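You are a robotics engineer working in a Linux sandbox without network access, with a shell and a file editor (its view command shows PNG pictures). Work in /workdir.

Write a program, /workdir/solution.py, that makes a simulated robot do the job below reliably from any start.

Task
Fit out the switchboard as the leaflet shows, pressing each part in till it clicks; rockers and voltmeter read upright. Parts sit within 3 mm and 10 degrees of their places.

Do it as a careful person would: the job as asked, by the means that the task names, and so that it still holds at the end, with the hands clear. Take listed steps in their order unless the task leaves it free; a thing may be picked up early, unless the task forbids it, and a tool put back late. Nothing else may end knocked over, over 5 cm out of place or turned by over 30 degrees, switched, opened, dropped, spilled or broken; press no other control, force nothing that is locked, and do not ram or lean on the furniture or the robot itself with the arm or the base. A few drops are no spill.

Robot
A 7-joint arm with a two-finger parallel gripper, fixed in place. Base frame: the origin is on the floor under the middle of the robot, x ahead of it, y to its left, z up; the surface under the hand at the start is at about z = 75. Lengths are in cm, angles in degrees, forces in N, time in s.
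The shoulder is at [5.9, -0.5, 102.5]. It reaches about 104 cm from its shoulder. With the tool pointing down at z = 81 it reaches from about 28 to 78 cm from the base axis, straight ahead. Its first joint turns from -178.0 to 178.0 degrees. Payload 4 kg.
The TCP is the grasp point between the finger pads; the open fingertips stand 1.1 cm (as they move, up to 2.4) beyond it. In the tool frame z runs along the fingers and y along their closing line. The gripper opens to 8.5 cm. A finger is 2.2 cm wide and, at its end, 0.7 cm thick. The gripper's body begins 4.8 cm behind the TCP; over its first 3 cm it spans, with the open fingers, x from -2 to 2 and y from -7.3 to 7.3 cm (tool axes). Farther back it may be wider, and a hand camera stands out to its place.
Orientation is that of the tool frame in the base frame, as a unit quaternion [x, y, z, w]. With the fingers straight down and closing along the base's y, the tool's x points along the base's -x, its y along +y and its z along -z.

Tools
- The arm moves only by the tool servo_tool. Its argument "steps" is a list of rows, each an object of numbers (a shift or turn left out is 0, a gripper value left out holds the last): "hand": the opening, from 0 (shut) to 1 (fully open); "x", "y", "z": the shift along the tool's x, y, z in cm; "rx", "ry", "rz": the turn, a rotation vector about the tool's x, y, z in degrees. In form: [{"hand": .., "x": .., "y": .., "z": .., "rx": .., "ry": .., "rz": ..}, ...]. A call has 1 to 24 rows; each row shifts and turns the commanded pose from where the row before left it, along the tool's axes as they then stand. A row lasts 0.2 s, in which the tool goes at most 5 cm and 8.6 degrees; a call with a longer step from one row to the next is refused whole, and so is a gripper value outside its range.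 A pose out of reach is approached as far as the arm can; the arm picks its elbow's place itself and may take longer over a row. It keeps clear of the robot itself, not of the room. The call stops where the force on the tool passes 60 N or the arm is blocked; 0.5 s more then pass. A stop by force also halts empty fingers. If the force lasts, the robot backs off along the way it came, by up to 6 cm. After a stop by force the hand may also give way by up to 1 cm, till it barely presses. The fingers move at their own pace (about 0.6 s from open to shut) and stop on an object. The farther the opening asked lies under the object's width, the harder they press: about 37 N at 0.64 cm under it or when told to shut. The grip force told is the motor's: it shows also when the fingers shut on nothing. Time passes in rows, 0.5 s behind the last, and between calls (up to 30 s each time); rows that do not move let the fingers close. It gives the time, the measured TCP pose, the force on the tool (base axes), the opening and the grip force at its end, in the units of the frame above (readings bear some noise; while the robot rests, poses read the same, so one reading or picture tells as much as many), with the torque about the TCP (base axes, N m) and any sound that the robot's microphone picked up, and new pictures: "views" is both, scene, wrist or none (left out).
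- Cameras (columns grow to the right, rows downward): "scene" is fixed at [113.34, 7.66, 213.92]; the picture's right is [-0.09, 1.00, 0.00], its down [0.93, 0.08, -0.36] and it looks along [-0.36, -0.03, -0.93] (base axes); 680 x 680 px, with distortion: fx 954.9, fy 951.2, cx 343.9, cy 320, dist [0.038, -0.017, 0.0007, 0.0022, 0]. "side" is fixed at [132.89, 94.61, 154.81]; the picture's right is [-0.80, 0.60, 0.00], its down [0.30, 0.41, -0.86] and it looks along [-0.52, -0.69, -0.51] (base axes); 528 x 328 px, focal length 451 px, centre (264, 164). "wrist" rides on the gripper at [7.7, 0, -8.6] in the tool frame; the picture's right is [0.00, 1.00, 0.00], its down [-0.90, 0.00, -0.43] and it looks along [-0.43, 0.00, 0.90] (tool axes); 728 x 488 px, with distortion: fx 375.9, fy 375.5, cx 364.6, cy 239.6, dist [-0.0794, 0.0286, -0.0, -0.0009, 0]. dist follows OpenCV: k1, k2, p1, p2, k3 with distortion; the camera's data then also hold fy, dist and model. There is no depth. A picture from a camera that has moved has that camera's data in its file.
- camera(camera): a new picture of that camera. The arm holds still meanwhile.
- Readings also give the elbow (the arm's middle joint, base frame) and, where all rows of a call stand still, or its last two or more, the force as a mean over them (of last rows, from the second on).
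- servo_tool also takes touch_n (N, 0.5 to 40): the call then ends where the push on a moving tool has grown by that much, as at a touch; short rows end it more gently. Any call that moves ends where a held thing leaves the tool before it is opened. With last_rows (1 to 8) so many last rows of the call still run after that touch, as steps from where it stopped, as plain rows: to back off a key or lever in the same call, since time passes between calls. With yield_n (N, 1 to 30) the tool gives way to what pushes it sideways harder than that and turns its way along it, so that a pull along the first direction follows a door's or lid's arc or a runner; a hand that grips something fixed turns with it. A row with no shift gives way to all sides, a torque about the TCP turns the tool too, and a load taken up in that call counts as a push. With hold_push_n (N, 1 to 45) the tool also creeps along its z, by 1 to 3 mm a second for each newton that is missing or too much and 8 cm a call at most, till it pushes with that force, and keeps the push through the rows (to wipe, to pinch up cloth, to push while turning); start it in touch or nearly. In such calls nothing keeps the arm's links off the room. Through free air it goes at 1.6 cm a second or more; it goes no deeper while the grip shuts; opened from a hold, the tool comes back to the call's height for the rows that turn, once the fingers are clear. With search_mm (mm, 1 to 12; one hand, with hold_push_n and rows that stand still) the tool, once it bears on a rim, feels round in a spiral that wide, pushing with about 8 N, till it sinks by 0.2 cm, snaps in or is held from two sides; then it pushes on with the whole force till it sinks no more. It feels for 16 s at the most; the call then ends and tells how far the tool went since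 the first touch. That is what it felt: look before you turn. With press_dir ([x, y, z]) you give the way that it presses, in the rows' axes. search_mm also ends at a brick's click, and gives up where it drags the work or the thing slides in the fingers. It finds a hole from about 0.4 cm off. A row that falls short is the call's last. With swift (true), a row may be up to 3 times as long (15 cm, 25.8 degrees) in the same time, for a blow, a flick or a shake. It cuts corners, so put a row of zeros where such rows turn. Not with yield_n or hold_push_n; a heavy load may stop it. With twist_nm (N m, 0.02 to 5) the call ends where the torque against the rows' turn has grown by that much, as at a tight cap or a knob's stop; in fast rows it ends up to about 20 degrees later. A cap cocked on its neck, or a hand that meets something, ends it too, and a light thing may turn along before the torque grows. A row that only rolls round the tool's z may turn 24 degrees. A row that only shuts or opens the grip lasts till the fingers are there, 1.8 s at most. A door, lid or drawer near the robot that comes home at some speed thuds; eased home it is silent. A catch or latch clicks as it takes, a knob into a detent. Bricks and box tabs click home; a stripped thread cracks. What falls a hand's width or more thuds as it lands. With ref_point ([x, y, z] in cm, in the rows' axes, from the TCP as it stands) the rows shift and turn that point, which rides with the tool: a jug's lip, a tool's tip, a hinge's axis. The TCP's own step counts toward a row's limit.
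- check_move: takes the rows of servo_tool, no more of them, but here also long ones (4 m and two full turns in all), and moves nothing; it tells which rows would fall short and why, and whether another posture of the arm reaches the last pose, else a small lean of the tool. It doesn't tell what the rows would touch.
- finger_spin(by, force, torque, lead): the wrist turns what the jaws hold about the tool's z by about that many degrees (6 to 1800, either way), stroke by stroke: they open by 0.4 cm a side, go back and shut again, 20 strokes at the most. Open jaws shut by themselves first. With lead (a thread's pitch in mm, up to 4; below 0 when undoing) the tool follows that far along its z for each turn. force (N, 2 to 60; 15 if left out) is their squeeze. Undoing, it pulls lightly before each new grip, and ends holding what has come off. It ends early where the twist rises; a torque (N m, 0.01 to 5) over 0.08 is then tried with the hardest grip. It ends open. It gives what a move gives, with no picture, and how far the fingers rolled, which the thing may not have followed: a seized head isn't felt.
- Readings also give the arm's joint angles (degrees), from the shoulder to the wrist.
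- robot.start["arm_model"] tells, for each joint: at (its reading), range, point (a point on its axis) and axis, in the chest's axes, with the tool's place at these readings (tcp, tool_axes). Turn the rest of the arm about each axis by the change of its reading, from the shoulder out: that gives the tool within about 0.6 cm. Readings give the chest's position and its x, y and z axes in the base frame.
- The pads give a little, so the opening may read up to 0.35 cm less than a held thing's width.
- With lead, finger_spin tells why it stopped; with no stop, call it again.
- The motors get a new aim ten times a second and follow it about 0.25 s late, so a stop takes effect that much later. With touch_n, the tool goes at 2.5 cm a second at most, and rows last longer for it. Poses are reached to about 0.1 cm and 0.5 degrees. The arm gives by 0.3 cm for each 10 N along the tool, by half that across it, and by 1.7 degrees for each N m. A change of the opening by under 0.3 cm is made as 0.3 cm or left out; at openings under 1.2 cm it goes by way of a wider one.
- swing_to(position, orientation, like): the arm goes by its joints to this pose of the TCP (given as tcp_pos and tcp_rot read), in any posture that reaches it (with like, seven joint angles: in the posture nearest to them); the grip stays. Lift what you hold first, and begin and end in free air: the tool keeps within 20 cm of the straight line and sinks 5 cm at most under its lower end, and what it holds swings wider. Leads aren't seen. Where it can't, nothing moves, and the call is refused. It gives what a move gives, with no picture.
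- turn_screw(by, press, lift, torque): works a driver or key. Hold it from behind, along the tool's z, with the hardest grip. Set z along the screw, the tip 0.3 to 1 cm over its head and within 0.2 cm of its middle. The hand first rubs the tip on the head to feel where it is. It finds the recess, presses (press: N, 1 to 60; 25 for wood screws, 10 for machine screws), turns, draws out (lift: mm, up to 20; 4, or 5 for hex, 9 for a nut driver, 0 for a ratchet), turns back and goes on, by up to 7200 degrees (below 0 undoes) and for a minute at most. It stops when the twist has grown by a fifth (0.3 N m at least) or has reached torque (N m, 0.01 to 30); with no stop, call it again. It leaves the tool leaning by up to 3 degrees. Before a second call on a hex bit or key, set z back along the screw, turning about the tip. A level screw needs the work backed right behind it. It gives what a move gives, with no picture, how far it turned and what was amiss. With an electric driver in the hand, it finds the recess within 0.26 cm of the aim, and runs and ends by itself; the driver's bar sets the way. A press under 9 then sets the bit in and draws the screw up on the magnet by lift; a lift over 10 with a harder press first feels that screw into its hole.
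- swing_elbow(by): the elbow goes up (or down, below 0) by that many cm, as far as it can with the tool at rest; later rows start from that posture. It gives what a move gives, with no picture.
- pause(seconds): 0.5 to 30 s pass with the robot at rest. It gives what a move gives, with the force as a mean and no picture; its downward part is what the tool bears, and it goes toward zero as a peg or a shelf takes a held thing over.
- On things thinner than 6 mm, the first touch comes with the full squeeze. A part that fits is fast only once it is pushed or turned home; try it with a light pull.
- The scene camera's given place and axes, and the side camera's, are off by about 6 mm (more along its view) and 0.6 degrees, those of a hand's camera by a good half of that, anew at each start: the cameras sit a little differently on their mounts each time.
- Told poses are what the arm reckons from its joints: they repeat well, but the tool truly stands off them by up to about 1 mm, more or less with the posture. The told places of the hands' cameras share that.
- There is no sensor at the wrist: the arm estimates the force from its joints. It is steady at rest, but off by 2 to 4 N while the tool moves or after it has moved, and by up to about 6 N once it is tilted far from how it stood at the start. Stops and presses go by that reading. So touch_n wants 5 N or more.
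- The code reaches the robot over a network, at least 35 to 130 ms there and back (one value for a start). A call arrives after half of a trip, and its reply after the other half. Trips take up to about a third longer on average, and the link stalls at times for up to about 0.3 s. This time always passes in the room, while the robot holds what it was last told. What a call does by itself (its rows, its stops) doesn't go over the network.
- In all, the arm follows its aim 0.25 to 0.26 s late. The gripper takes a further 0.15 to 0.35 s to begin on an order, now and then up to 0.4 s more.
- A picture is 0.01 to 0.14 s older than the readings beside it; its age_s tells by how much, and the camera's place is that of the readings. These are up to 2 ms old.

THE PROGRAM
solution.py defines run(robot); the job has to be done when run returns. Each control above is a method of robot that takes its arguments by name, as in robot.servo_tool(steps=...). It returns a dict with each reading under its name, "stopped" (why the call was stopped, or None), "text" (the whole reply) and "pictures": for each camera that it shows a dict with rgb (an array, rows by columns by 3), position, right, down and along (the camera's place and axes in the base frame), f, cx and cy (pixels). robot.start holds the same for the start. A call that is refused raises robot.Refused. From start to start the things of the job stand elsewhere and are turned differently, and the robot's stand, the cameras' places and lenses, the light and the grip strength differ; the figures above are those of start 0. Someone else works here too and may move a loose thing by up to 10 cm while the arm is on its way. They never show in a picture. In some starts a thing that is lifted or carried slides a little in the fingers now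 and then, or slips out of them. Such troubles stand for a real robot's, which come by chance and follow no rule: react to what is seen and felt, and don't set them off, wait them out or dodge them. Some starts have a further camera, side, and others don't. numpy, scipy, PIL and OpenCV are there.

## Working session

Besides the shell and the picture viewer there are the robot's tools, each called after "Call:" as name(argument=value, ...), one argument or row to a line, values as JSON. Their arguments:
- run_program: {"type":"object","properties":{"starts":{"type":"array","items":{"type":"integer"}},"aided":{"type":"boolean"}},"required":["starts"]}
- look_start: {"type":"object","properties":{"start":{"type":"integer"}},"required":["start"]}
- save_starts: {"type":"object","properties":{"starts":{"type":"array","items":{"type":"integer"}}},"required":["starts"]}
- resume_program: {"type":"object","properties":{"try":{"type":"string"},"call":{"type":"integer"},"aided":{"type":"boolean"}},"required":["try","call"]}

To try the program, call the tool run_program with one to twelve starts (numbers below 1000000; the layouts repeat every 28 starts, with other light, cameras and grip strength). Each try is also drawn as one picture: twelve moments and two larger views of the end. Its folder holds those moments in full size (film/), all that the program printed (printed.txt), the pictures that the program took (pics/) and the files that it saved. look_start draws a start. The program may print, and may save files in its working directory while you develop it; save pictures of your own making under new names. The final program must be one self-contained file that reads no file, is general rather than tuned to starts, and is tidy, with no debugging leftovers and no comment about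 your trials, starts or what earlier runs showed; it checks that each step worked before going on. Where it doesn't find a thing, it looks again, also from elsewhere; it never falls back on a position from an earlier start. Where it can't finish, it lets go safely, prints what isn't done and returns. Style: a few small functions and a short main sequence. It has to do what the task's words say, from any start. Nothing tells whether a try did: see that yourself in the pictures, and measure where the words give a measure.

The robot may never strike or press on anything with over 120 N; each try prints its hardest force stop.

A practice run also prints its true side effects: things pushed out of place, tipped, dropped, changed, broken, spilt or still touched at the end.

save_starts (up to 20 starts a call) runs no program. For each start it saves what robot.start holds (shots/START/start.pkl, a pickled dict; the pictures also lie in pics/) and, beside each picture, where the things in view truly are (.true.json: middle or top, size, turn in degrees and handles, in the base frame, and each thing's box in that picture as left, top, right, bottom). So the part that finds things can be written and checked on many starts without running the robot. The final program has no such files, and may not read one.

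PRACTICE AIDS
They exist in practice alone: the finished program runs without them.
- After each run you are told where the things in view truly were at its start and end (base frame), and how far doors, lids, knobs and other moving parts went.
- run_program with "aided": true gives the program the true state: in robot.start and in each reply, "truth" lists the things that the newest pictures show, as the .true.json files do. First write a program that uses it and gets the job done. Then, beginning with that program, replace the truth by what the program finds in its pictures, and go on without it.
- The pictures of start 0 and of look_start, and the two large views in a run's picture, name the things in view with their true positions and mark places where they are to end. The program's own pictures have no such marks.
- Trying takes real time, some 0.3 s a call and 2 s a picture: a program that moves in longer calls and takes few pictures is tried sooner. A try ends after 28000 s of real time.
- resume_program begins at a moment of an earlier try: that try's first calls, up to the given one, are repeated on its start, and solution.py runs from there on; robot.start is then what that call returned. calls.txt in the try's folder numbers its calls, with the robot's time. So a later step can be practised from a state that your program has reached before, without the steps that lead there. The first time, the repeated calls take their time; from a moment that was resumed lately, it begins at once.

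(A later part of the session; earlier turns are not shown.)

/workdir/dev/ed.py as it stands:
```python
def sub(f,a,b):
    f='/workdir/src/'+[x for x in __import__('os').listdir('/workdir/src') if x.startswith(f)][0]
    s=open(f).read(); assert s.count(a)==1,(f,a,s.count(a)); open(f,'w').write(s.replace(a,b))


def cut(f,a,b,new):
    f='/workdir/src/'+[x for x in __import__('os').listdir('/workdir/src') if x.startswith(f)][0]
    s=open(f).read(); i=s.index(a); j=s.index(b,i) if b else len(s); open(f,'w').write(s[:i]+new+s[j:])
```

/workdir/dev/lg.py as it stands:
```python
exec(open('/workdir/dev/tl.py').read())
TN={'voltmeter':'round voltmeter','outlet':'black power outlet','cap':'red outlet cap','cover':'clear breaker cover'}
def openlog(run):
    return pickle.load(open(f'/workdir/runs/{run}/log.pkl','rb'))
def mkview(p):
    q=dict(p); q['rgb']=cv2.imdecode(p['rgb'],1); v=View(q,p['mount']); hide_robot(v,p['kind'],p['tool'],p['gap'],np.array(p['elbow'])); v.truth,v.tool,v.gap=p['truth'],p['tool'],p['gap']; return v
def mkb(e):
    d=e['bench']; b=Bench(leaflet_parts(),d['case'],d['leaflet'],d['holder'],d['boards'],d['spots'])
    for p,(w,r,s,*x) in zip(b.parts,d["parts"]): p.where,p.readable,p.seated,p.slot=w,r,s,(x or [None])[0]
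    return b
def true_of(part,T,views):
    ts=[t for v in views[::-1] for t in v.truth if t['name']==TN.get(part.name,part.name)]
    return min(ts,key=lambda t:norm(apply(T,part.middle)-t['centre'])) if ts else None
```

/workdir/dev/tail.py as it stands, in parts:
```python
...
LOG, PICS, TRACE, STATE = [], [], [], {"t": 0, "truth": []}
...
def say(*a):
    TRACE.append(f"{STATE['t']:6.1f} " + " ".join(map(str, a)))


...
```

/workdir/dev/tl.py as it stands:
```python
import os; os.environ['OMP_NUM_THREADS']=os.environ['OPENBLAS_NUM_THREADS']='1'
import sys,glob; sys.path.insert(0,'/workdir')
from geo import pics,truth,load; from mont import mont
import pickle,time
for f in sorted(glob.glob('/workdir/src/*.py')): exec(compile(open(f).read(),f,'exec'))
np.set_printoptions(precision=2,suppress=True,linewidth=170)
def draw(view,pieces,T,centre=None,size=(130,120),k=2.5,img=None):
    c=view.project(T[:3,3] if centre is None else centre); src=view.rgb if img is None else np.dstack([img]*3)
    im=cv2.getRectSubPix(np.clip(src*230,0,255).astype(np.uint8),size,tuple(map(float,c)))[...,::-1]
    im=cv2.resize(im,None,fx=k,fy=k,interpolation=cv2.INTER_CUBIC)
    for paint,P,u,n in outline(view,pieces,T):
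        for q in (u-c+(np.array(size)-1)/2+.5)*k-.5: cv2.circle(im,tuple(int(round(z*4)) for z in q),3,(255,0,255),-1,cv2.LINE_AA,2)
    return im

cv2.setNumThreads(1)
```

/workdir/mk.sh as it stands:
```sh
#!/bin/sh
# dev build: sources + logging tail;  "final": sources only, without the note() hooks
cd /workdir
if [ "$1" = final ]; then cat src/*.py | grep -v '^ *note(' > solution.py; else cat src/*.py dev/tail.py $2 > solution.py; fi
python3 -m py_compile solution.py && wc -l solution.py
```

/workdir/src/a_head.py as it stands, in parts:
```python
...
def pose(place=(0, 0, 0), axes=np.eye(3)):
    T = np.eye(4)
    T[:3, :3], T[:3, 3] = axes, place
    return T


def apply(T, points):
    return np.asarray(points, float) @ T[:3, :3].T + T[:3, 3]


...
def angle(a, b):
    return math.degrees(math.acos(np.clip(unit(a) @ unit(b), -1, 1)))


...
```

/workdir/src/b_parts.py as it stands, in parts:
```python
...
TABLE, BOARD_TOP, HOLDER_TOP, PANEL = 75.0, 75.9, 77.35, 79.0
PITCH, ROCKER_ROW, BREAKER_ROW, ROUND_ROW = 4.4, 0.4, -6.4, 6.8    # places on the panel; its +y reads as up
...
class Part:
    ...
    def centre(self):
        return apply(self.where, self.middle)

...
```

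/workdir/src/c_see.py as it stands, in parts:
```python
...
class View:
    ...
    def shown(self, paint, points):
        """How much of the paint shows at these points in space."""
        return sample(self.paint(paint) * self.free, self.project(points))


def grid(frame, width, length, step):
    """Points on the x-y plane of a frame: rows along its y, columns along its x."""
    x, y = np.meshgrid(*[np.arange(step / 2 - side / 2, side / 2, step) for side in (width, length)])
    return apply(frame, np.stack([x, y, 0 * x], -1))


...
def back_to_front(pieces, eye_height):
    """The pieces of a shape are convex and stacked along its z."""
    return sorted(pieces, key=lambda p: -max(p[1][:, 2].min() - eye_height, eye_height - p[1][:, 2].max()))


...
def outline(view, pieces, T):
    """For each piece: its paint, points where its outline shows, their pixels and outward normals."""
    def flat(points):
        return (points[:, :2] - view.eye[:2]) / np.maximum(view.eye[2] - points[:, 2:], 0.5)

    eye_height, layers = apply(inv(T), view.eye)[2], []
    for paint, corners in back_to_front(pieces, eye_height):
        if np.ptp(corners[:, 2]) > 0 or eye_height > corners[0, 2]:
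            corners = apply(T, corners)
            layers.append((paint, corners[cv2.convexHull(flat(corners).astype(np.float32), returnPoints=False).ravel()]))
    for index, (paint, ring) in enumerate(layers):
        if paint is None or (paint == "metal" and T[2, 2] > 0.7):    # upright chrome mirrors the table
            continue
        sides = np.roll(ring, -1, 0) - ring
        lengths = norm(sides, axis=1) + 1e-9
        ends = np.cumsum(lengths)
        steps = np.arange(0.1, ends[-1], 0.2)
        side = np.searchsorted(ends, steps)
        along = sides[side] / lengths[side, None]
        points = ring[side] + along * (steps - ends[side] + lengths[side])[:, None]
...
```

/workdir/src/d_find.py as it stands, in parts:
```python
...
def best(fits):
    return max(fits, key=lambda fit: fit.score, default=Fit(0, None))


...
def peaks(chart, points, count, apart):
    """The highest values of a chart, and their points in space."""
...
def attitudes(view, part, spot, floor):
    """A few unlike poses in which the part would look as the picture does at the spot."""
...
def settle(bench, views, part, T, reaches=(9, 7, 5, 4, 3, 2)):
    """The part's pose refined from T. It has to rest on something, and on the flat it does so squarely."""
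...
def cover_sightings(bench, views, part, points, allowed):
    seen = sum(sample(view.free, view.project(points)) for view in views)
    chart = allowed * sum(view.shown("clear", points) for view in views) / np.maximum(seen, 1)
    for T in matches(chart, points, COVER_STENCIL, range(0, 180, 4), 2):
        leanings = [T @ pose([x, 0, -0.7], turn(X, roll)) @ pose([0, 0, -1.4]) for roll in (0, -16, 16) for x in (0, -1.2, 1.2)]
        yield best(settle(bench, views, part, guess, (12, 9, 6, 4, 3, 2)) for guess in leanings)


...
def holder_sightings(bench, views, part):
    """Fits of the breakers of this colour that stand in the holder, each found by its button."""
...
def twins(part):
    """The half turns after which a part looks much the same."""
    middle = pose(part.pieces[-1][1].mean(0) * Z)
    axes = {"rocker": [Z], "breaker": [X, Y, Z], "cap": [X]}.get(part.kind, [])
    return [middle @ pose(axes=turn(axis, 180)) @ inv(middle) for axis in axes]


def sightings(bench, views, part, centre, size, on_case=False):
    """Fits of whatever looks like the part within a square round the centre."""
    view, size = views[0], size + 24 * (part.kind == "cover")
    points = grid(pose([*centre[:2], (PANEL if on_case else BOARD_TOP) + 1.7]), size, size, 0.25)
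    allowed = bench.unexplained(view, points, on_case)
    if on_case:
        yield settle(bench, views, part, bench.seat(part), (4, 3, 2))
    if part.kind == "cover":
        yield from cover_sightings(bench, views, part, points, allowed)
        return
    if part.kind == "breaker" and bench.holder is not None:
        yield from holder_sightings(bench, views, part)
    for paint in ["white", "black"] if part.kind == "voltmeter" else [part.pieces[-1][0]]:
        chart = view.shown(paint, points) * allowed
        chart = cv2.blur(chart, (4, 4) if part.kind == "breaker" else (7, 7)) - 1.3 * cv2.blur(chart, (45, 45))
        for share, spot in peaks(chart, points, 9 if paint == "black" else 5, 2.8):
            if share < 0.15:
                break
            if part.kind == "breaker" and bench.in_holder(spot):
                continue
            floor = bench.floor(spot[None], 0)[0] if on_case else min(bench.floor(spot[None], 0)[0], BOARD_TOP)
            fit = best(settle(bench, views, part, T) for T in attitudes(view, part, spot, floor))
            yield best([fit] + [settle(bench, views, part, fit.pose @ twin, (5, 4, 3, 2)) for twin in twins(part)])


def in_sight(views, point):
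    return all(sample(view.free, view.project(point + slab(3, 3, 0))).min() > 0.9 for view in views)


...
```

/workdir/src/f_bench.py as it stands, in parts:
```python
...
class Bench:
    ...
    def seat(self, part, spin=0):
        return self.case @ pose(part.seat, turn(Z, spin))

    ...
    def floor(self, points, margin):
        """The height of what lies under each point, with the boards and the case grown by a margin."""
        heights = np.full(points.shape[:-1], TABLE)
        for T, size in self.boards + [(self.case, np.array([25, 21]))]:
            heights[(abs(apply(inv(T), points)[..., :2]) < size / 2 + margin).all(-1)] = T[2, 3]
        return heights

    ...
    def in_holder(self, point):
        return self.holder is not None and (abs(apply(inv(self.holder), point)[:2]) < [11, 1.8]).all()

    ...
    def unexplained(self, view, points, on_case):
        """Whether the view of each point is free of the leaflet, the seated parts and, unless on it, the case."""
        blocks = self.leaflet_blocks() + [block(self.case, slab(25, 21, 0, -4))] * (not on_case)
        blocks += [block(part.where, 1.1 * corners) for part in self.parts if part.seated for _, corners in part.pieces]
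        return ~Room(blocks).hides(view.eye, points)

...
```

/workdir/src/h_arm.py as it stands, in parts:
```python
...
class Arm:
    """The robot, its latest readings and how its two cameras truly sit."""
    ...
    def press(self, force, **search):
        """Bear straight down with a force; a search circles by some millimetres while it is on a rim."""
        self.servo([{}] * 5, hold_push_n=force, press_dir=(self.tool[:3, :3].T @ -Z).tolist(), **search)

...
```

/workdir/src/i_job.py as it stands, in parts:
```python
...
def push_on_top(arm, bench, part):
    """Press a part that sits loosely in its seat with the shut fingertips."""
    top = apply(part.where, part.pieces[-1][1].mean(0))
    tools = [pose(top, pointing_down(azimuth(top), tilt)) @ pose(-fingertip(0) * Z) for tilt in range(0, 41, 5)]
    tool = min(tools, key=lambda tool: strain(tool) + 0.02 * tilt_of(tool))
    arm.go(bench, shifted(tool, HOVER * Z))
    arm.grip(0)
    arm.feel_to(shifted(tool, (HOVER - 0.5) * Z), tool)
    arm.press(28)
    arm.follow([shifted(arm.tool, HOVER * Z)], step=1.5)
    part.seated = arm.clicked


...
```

```bash
cd /workdir; tail -16 runs/021_start30/trace.txt | cut -c1-200; grep -h "^ *[0-9.]* carried" runs/01[458]*/trace.txt | python3 -c "
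import sys,re,numpy as np
R=[]
for l in sys.stdin:
    m=re.search(r'\[([^\]]*)\] tilt (\d+)/(\d+) yaw (-?\d+)/(-?\d+)',l)
    if m:
        e=np.array(m[1].split(),float); R.append((np.hypot(*e[:2]),e[2],abs(int(m[2])-int(m[3])),l.strip()))
R.sort(key=lambda r:-(r[0]+abs(r[1])+r[2]/20))
print(len(R))
for r in R[:25]: print(r[3])
"
```

```text
 772.1    #16 servo_tool n=2  p=[ 60.9  -17.3   82.28] F=[ 0.2  0.6 -1.1] gap=3.81 el=130 j3=21 j7=-67 
 775.4    #17 servo_tool n=13  p=[ 54.72 -57.15  85.4 ] F=[ 1.3  0.2 -1.7] gap=3.81 el=119 j3=27 j7=-77 
 775.4 carried 4 sup 0.23 case 0.67 [0.06 0.01 0.09] tilt 10/10 yaw 45/-135
 777.9    #19 servo_tool n=6 {'touch_n': 7} p=[ 54.8  -57.07  82.82] F=[ 1.6 -1.6  3.1] gap=3.81 el=118 j3=26 j7=-77 stopped in row 6: the force on the tool changed by as much as was asked; the comman
 779.6    #20 servo_tool n=5 {'hold_push_n': 9} p=[ 54.85 -57.07  82.67] F=[ 1.  -0.2  6.4] gap=3.81 el=118 j3=26 j7=-77 
 781.2    #21 servo_tool n=5 {'hold_push_n': 26} p=[ 54.99 -57.28  82.46] F=[-1.1  1.1 22.4] gap=3.84 el=117 j3=26 j7=-77 
 782.9    #22 servo_tool n=5 {'hold_push_n': 4} p=[ 54.98 -57.25  82.46] F=[ 3.6 -4.2  3.3] gap=3.84 el=117 j3=26 j7=-77 
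 784.9    #23 servo_tool n=1  p=[ 54.94 -57.2   82.69] F=[ 1.   0.4 -0.2] gap=4.65 el=117 j3=26 j7=-78 
 786.2    #24 servo_tool n=3  p=[ 54.44 -56.74  84.82] F=[ 0.4  0.8 -0.3] gap=4.65 el=119 j3=26 j7=-77 
 789.6    #25 servo_tool n=14  p=[ 54.94 -57.04  87.22] F=[1.7 0.3 0.4] gap=4.65 el=124 j3=12 j7=5 
 791.0    #26 servo_tool n=1  p=[ 54.94 -57.04  87.2 ] F=[1.7 0.3 0.3] gap=0.0 el=124 j3=12 j7=5 
 793.5    #27 servo_tool n=7 {'touch_n': 7} p=[ 54.94 -57.12  84.73] F=[0.1 1.3 1.5] gap=0.0 el=123 j3=12 j7=6 stopped in row 7: the force on the tool changed by as much as was asked; the commanded po
 794.5    #28 servo_tool n=2 {'touch_n': 7} p=[ 54.84 -57.04  84.71] F=[0.5 2.2 6.7] gap=0.0 el=123 j3=12 j7=6 
 796.1    #29 servo_tool n=5 {'hold_push_n': 28} p=[ 54.87 -57.05  84.67] F=[-6.6  9.3 27.6] gap=0.0 el=123 j3=12 j7=6 
 797.4    #30 servo_tool n=3  p=[ 54.76 -57.01  85.19] F=[0.2 1.6 0.9] gap=0.0 el=123 j3=12 j7=6 heard: snap 
 798.8    #31 servo_tool n=3  p=[ 54.76 -57.03  95.07] F=[ 0.8  0.5 -0.4] gap=0.0 el=125 j3=13 j7=4 
507
430.1 carried 61 sup 0.31 case 0.62 [-0.18 -0.11  0.39] tilt 82/97 yaw 179/-121
360.6 carried 55 sup 0.13 case 0.77 [-0.03 -0.07  0.7 ] tilt 0/6 yaw 169/169
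508.6 carried 68 sup 0.53 case 0.78 [-0.02  0.15  0.22] tilt 0/13 yaw -105/-104
154.8 carried 7 sup 0.05 case 0.88 [ 0.24 -0.02 -0.17] tilt 0/7 yaw -135/-137
388.3 carried 52 sup 0.77 case 0.93 [-0.06 -0.23 -0.06] tilt 82/91 yaw 44/-77
469.9 carried 66 sup 0.50 case 0.54 [-0.3   0.05  0.01] tilt 82/90 yaw -16/-94
216.4 carried 29 sup 0.08 case 0.00 [0.29 0.3  0.23] tilt 0/1 yaw 45/45
1036.5 carried 148 sup 0.80 case 0.00 [ 0.08  0.09 -0.32] tilt 0/5 yaw 45/-135
791.1 carried 119 sup 0.91 case 0.00 [ 0.09  0.02 -0.23] tilt 0/6 yaw 45/-135
844.2 carried 125 sup 0.90 case 0.00 [ 0.09  0.01 -0.19] tilt 0/6 yaw 45/-135
277.4 carried 36 sup 0.46 case 0.76 [0.09 0.05 0.42] tilt 0/1 yaw 89/89
303.7 carried 39 sup 0.19 case 0.00 [0.02 0.24 0.22] tilt 0/2 yaw 90/90
146.0 carried 16 sup 0.69 case 0.82 [ 0.03  0.   -0.13] tilt 0/7 yaw 142/111
670.5 carried 100 sup 0.30 case 0.64 [-0.05 -0.12 -0.18] tilt 0/4 yaw 90/90
671.4 carried 97 sup 0.27 case 0.87 [0.02 0.13 0.31] tilt 0/1 yaw -101/-101
177.0 carried 21 sup 0.51 case 0.85 [-0.11 -0.12  0.27] tilt 0/1 yaw 45/-131
984.0 carried 142 sup 0.91 case 0.00 [ 0.03  0.02 -0.17] tilt 0/5 yaw 45/-135
225.2 carried 31 sup 0.20 case 0.85 [ 0.12 -0.    0.21] tilt 0/2 yaw 45/45
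405.9 carried 60 sup 0.55 case 0.69 [-0.1  -0.14  0.15] tilt 82/80 yaw -121/-122
433.6 carried 65 sup 0.38 case 0.85 [-0.17 -0.16  0.17] tilt 0/0 yaw -135/-135
122.8 carried 10 sup 0.10 case 0.95 [-0.15 -0.21  0.09] tilt 0/1 yaw -60/33
172.6 carried 19 sup 0.39 case 0.88 [-0.2  -0.05 -0.13] tilt 0/1 yaw 87/86
493.2 carried 75 sup 0.53 case 0.56 [-0.15 -0.21  0.05] tilt 0/1 yaw -135/-135
607.2 carried 95 sup 0.61 case 0.73 [-0.04 -0.1   0.25] tilt 0/0 yaw 169/170
506.4 carried 76 sup 0.45 case 0.77 [ 0.03 -0.15 -0.1 ] tilt 0/2 yaw 45/45
```

```bash
cd /workdir; tail -8 runs/021_start30/calls.txt | cut -c1-420; grep -A4 "hold_push_n': 26" runs/018_start29/trace.txt | head -24 | cut -c1-170
```

```text
491 786.2 s servo_tool
492 789.6 s servo_tool
493 791.0 s servo_tool
494 793.5 s servo_tool
495 794.5 s servo_tool
496 796.1 s servo_tool
497 797.4 s servo_tool
498 798.8 s servo_tool
  82.3    #38 servo_tool n=5 {'hold_push_n': 26} p=[ 62.51 -20.3   81.71] F=[-10.4  -0.1  25.5] gap=3.67 el=129 j3=-7 j7=35 heard: snap 
  83.8    #39 servo_tool n=5 {'hold_push_n': 4} p=[ 62.52 -20.29  81.71] F=[-1.7 -2.8  2.6] gap=3.67 el=129 j3=-7 j7=35 
  84.8    #40 servo_tool n=1  p=[ 62.6  -20.19  81.6 ] F=[-0.8 -0.5  0.7] gap=4.52 el=128 j3=-7 j7=35 
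  85.9    #41 servo_tool n=2  p=[ 62.6  -20.21  84.68] F=[-0.1 -1.7  0. ] gap=4.52 el=130 j3=-7 j7=36 
  87.2    #42 servo_tool n=1  p=[ 62.6  -20.21  84.68] F=[-0.2 -1.7 -0.1] gap=8.52 el=130 j3=-7 j7=36 
--
 131.3    #71 servo_tool n=5 {'hold_push_n': 26} p=[ 52.82 -18.45  81.53] F=[-6.   1.1 24.3] gap=3.67 el=134 j3=3 j7=-2 heard: snap 
 132.8    #72 servo_tool n=5 {'hold_push_n': 4} p=[ 52.82 -18.45  81.53] F=[ 0.2 -2.9  4.5] gap=3.67 el=134 j3=3 j7=-2 
 134.9    #73 servo_tool n=1  p=[ 52.82 -18.45  81.53] F=[ 0.7 -1.2  0.8] gap=4.49 el=134 j3=3 j7=-2 
 135.8    #74 servo_tool n=2  p=[ 52.79 -18.43  84.38] F=[ 0.4 -1.  -0.3] gap=4.49 el=135 j3=3 j7=-2 
 137.0    #75 servo_tool n=1  p=[ 52.78 -18.44  84.4 ] F=[ 0.2 -1.4  0. ] gap=8.48 el=136 j3=3 j7=-1 
--
 159.2    #90 servo_tool n=5 {'hold_push_n': 26} p=[ 52.73 -18.41  82.85] F=[-7.  -0.3 26.9] gap=3.25 el=135 j3=3 j7=-2 heard: snap 
 160.8    #91 servo_tool n=5 {'hold_push_n': 4} p=[ 52.73 -18.4   82.86] F=[ 0.3 -3.   3.3] gap=3.25 el=135 j3=3 j7=-2 
 161.9    #92 servo_tool n=1  p=[ 52.73 -18.4   82.73] F=[ 0.2 -1.3 -0.3] gap=4.11 el=135 j3=3 j7=-2 
 162.9    #93 servo_tool n=2  p=[ 52.72 -18.42  85.71] F=[ 0.9 -1.9 -1.2] gap=4.11 el=136 j3=3 j7=-2 
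 164.2    #94 servo_tool n=1  p=[ 52.73 -18.43  85.73] F=[-0.2 -0.6  0.4] gap=8.48 el=136 j3=3 j7=-2 
--
 216.7    #129 servo_tool n=5 {'hold_push_n': 26} p=[ 67.52 -14.75  82.23] F=[-7.3 -3.1 25. ] gap=2.31 el=125 j3=-26 j7=80 heard: snap 
 218.2    #130 servo_tool n=5 {'hold_push_n': 4} p=[ 67.51 -14.75  82.23] F=[ 1.1 -4.6  2.5] gap=2.28 el=125 j3=-26 j7=80 
 219.2    #131 servo_tool n=1  p=[ 67.49 -14.61  82.16] F=[ 0.2 -0.9  0.4] gap=3.2 el=125 j3=-26 j7=80 
 220.2    #132 servo_tool n=2  p=[ 67.49 -14.65  85.14] F=[-0.1 -0.5  0.4] gap=3.2 el=126 j3=-27 j7=80 
 221.7    #133 servo_tool n=1  p=[ 67.5  -14.65  85.13] F=[ 0.  -0.7  0.7] gap=8.52 el=126 j3=-27 j7=80 
--
```

```bash
cd /workdir; cat > /tmp/e.py <<'E'
exec(open('/workdir/dev/ed.py').read())
sub('i_','''    arm.press(28)
''','''    arm.press(30)
    arm.press(4)
''')
sub('c_','''    for paint, corners in back_to_front(pieces, eye_height):
        if np.ptp(corners[:, 2]) > 0 or eye_height > corners[0, 2]:
            corners = apply(T, corners)
''','''    for paint, corners in back_to_front(pieces, eye_height):
        if np.ptp(corners[:, 2]) > 0 or eye_height > corners[0, 2]:
            if paint == "metal" and abs(T[2, 2]) > 0.7:    # the sides of standing chrome mirror the table
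                corners = corners[corners[:, 2] == (corners[:, 2].max() if T[2, 2] > 0 else corners[:, 2].min())]
            corners = apply(T, corners)
''')
E
sed -n '/^def outline/,/^def nearest_edges/p' src/c_see.py | head -20
```

```text
def outline(view, pieces, T):
    """For each piece: its paint, points where its outline shows, their pixels and outward normals."""
    def flat(points):
        return (points[:, :2] - view.eye[:2]) / np.maximum(view.eye[2] - points[:, 2:], 0.5)

    eye_height, layers = apply(inv(T), view.eye)[2], []
    for paint, corners in back_to_front(pieces, eye_height):
        if np.ptp(corners[:, 2]) > 0 or eye_height > corners[0, 2]:
            corners = apply(T, corners)
            layers.append((paint, corners[cv2.convexHull(flat(corners).astype(np.float32), returnPoints=False).ravel()]))
    for index, (paint, ring) in enumerate(layers):
        if paint is None or (paint == "metal" and T[2, 2] > 0.7):    # upright chrome mirrors the table
            continue
        sides = np.roll(ring, -1, 0) - ring
        lengths = norm(sides, axis=1) + 1e-9
        ends = np.cumsum(lengths)
        steps = np.arange(0.1, ends[-1], 0.2)
        side = np.searchsorted(ends, steps)
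        along = sides[side] / lengths[side, None]
        points = ring[side] + along * (steps - ends[side] + lengths[side])[:, None]
```

```bash
cd /workdir; cat > /tmp/e.py <<'E'
exec(open('/workdir/dev/ed.py').read())
sub('i_','''    arm.press(28)
''','''    arm.press(30)
    arm.press(4)
''')
sub('c_','''        if np.ptp(corners[:, 2]) > 0 or eye_height > corners[0, 2]:
            corners = apply(T, corners)
''','''        if np.ptp(corners[:, 2]) > 0 or eye_height > corners[0, 2]:
            if paint == "metal" and T[2, 2] < -0.7:    # of upturned chrome, only the flat back shows
                corners = corners[corners[:, 2] == corners[:, 2].min()]
            corners = apply(T, corners)
''')
sub('d_','''    view, size = views[0], size + 24 * (part.kind == "cover")
''','''    view, size = views[part.setbacks % len(views)], size + 24 * (part.kind == "cover")
''')
E
python3 /tmp/e.py; python3 /tmp/t.py | cut -c1-150 | grep -v array
cat > dev/drop.py <<'E'


# ---- fault injection: let parts fall early in a carry
import random
DROPS, _servo, _carry, _leads = {}, Arm.servo, carry, leads
RNG = random.Random()


def carry(arm, bench, part, move, goal):
    if not DROPS:
        RNG.seed(int(abs(bench.case[0, 3]) * 1e6))
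        DROPS["x"] = 0
    n = DROPS.get(part, 0)
    if n < 2 and RNG.random() < ({"cover": 0.9, "voltmeter": 0.7, "outlet": 0.5, "cap": 0.6}.get(part.kind, 0.35) if n == 0 else 0.3):
        DROPS[part] = n + 1
        STATE["drop"] = RNG.randrange(0, 8)
        STATE["dropped"] = part
    return _carry(arm, bench, part, move, goal)


def dev_servo(self, steps, **options):
    k = STATE.pop("drop", None)
    if k is None:
        return _servo(self, steps, **options)
    k = min(k, len(steps) - 1)
    steps = [dict(s) for s in steps[:k + 3]]
    steps[k]["hand"] = min(1, (self.gap + 1.2) / 8.5)
    _servo(self, steps, **options)
    _servo(self, [{}] * 3)
    self.reply = dict(self.reply, stopped="injected drop")
    say("INJECTED", STATE["dropped"].name)


Arm.servo = dev_servo


def leads(arm, bench, part):
    return itertools.islice(_leads(arm, bench, part), 6)


_install = install


def install(arm, bench, part):
    if not _install(arm, bench, part):
        print("FAILED", part.name)
        say("FAILED", part.name)
        part.where = None
        if part.kind == "outlet":
            bench.parts[2].seat = (5, ROUND_ROW, 0)
    return True


def print(*a, _print=print):
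    if "slipped" not in str(a[0]):
        _print(*a)
E
./mk.sh dev dev/drop.py
```

```text
21 {'name': 'round voltmeter', 'centre': [57.0, -38.1, 77.2], 'size': [3.7, 3.7, 3.0], 'yaw': -48.0, 'tilt': 158, 'foot_top_z': [75.1, 79.3]}
   0.32 [15.41  2.37  0.44] 76 0.21 unrest 0.00
   0.27 [13.14  3.26  0.44] 76 0.16 unrest 0.00
   0.53 [-0.03 -0.01  0.01] 160 0.56 unrest 0.00
   0.21 [-1.71 -3.76  3.54] 76 0.10 unrest 0.00
   0.20 [ 1.82 -8.86  3.54] 76 0.09 unrest 0.00
   0.20 [ 0.03 -5.95  3.54] 76 0.09 unrest 0.00
  truth 0.54 [-0.03 -0.01  0.02] 160 0.57 unrest 0.00
      [('metal', 41, 13.3), ('black', 62, 21.0)]
      [('metal', 43, 35.6), ('black', 62, 52.2)]
(np.float64(2.4058771939379513), False, np.float64(17.254400920362837), np.float64(66.49999999999997), np.float64(0.24192189559966745)) 3.290733695
22 {'name': 'round voltmeter', 'centre': [57.0, -38.1, 77.2], 'size': [3.7, 3.7, 3.0], 'yaw': -48.0, 'tilt': 158, 'foot_top_z': [75.1, 79.3]}
   0.42 [13.21  3.56  0.45] 76 0.32 unrest 0.00
   0.42 [13.24  3.59  0.45] 76 0.31 unrest 0.00
   0.34 [-3.25 -1.88  3.54] 76 0.23 unrest 0.00
   0.29 [-1.69 -3.91  3.54] 76 0.18 unrest 0.00
  truth 0.61 [-0.04 -0.06  0.11] 162 0.65 unrest 0.00
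      [('metal', 42, 19.3), ('black', 62, 39.7)]
      [('metal', 58, 35.0), ('black', 62, 55.1)]
(np.float64(2.3343988384194656), False, np.float64(20.323307750814628), np.float64(66.50000000000003), np.float64(0.24192189559966767)) 2.959639677999
1731 solution.py
```

```bash
cd /workdir; cat > /tmp/t4.py <<'E'
exec(open('/workdir/dev/lg.py').read())
L,P=openlog('018_start46'); e=L[22]; b=mkb(e); part=b.parts[0]; views=[mkview(P[i]) for i in e['views']]
ims=[]
for view in views:
    points=grid(pose([*e['centre'][:2],BOARD_TOP+1.7]),44,44,.25); allowed=b.unexplained(view,points,False)
    c=view.shown('black',points)*allowed; ims.append(c*255)
    c=cv2.blur(c,(7,7))-1.3*cv2.blur(c,(45,45))
    for share,spot in peaks(c,points,9,2.8):
        print(round(share,2),spot-[57,-38.1,77.2], b.floor(spot[None],0))
        if norm(spot-[57,-38.1,77.2])<2.5:
            for T in attitudes(view,part,spot,min(b.floor(spot[None],0)[0],BOARD_TOP)):
                f=settle(b,views,part,T); print('     ',apply(T,part.middle)-[57,-38.1,77.2],round(angle(T[:3,2],Z)),'->',round(f.score,2),apply(f.pose,part.middle)-[57,-38.1,77.2],round(angle(f.pose[:3,2],Z)))
E
python3 /tmp/t4.py
```

```text
0.88 [-0.54  0.15  0.4 ] [75.]
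      [-2.29 -1.45 -0.4 ] 15 -> -0.06 [-2.38 -1.53 -0.32] 24
      [-1.16 -0.72  0.01] 108 -> 0.06 [-0.55 -0.47  0.38] 131
      [-0.9  -0.62  0.14] 135 -> 0.07 [-0.54 -0.44  0.28] 132
      [-1.01 -0.28  0.15] 122 -> 0.01 [-0.67 -0.07  0.04] 127
      [-1.05 -0.44  0.17] 127 -> 0.06 [-0.53 -0.5   0.4 ] 131
      [-3.56 -2.34 -0.4 ] 83 -> 0.34 [-3.25 -1.88  3.54] 76
0.23 [-0.04 -2.6   0.4 ] [75.]
0.11 [ 2.96 -6.6   0.4 ] [75.]
0.06 [ 4.96 -9.35  0.4 ] [75.]
0.03 [  6.71 -11.6    0.4 ] [75.]
0.02 [  8.46 -13.85   0.4 ] [75.]
0.02 [ 10.21 -16.6    0.4 ] [75.]
0.01 [ 2.21 -0.35  0.4 ] [75.9]
      [0.76 0.45 0.43] 11 -> 0.33 [0.31 0.1  0.19] 0
      [ 0.05 -0.04  0.58] 166 -> 0.6 [-0.04 -0.06  0.11] 162
      [0.07 0.03 1.04] 137 -> 0.61 [-0.04 -0.06  0.1 ] 162
      [ 0.11 -0.7   1.03] 119 -> 0.26 [-0.01 -0.81  1.18] 123
      [ 0.37 -0.29  1.06] 131 -> 0.6 [-0.05 -0.08  0.18] 160
      [ 0.23 -0.06  0.98] 113 -> 0.54 [-0.08 -0.13  0.41] 160
0.0 [-15.54 -26.1    0.4 ] [75.]
0.9 [-0.54 -0.1   0.4 ] [75.]
      [-2.23 -1.71 -0.51] 9 -> -0.04 [-2.39 -1.54 -0.32] 28
      [-0.69 -0.52  0.16] 130 -> 0.07 [-0.55 -0.45  0.28] 132
      [-0.64 -0.23  0.  ] 150 -> 0.61 [-0.03 -0.06  0.12] 163
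      [-3.   -2.01 -0.14] 45 -> -0.08 [-3.3  -2.15  0.09] 51
      [-0.44 -0.58  0.  ] 150 -> 0.04 [-0.22 -0.56 -0.36] 150
      [-0.16 -0.05 -0.26] 163 -> 0.61 [-0.03 -0.06  0.09] 162
0.2 [ 6.21 11.65  0.4 ] [75.9]
0.08 [ 4.96 -4.85  0.4 ] [75.]
0.05 [ 2.46 -2.35  0.4 ] [75.]
0.05 [-6.79  6.9   0.4 ] [75.]
0.03 [-8.79  8.9   0.4 ] [75.]
0.03 [-2.29  2.4   0.4 ] [75.]
0.0 [-15.54 -26.1    0.4 ] [75.]
0.0 [-12.54 -26.1    0.4 ] [75.]
```

```bash
cd /workdir; cat > /tmp/e.py <<'E'
exec(open('/workdir/dev/ed.py').read())
cut('d_','def sightings(','def in_sight','''def patch_sightings(bench, views, part, view, points, allowed, highest):
    """Fits at the patches of the part's paint in one picture, on a floor that is no higher than `highest`."""
    for paint in ["white", "black"] if part.kind == "voltmeter" else [part.pieces[-1][0]]:
        chart = view.shown(paint, points) * allowed
        chart = cv2.blur(chart, (4, 4) if part.kind == "breaker" else (7, 7)) - 1.3 * cv2.blur(chart, (45, 45))
        for share, spot in peaks(chart, points, 9 if paint == "black" else 5, 2.8):
            if share > 0.15 and not (part.kind == "breaker" and bench.in_holder(spot)):
                floor = min(bench.floor(spot[None], 0)[0], highest)
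                fit = best(settle(bench, views, part, T) for T in attitudes(view, part, spot, floor))
                yield best([fit] + [settle(bench, views, part, fit.pose @ twin, (5, 4, 3, 2)) for twin in twins(part)])


def sightings(bench, views, part, centre, size, on_case=False):
    """Fits of whatever looks like the part within a square round the centre."""
    size, floor = size + 24 * (part.kind == "cover"), PANEL if on_case else BOARD_TOP
    points = grid(pose([*centre[:2], floor + 1.7]), size, size, 0.25)
    if on_case:
        yield settle(bench, views, part, bench.seat(part), (4, 3, 2))
    if part.kind == "breaker" and bench.holder is not None:
        yield from holder_sightings(bench, views, part)
    if part.kind == "cover":
        yield from cover_sightings(bench, views, part, points, bench.unexplained(views[0], points, on_case))
    else:
        for view in views[:1 + part.setbacks]:
            yield from patch_sightings(bench, views, part, view, points, bench.unexplained(view, points, on_case), floor)


''')
E
python3 /tmp/e.py; sed -i 's/part=b.parts\[e\[.part.\]\]; views/part=b.parts[e["part"]]; part.setbacks=1; views/' /tmp/t.py; python3 /tmp/t.py | cut -c1-150 | grep -v array | grep -E "^2|0\.[56]. "; ./mk.sh dev dev/drop.py
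```

```text
21 {'name': 'round voltmeter', 'centre': [57.0, -38.1, 77.2], 'size': [3.7, 3.7, 3.0], 'yaw': -48.0, 'tilt': 158, 'foot_top_z': [75.1, 79.3]}
   0.53 [-0.03 -0.01  0.01] 160 0.56 unrest 0.00
   0.53 [-0.03 -0.02  0.04] 161 0.57 unrest 0.00
   0.52 [-0.03 -0.   -0.  ] 159 0.55 unrest 0.00
  truth 0.54 [-0.03 -0.01  0.02] 160 0.57 unrest 0.00
22 {'name': 'round voltmeter', 'centre': [57.0, -38.1, 77.2], 'size': [3.7, 3.7, 3.0], 'yaw': -48.0, 'tilt': 158, 'foot_top_z': [75.1, 79.3]}
   0.61 [-0.04 -0.06  0.1 ] 161 0.65 unrest 0.00
   0.61 [-0.03 -0.06  0.12] 163 0.65 unrest 0.00
  truth 0.61 [-0.04 -0.06  0.11] 162 0.65 unrest 0.00
1733 solution.py
```

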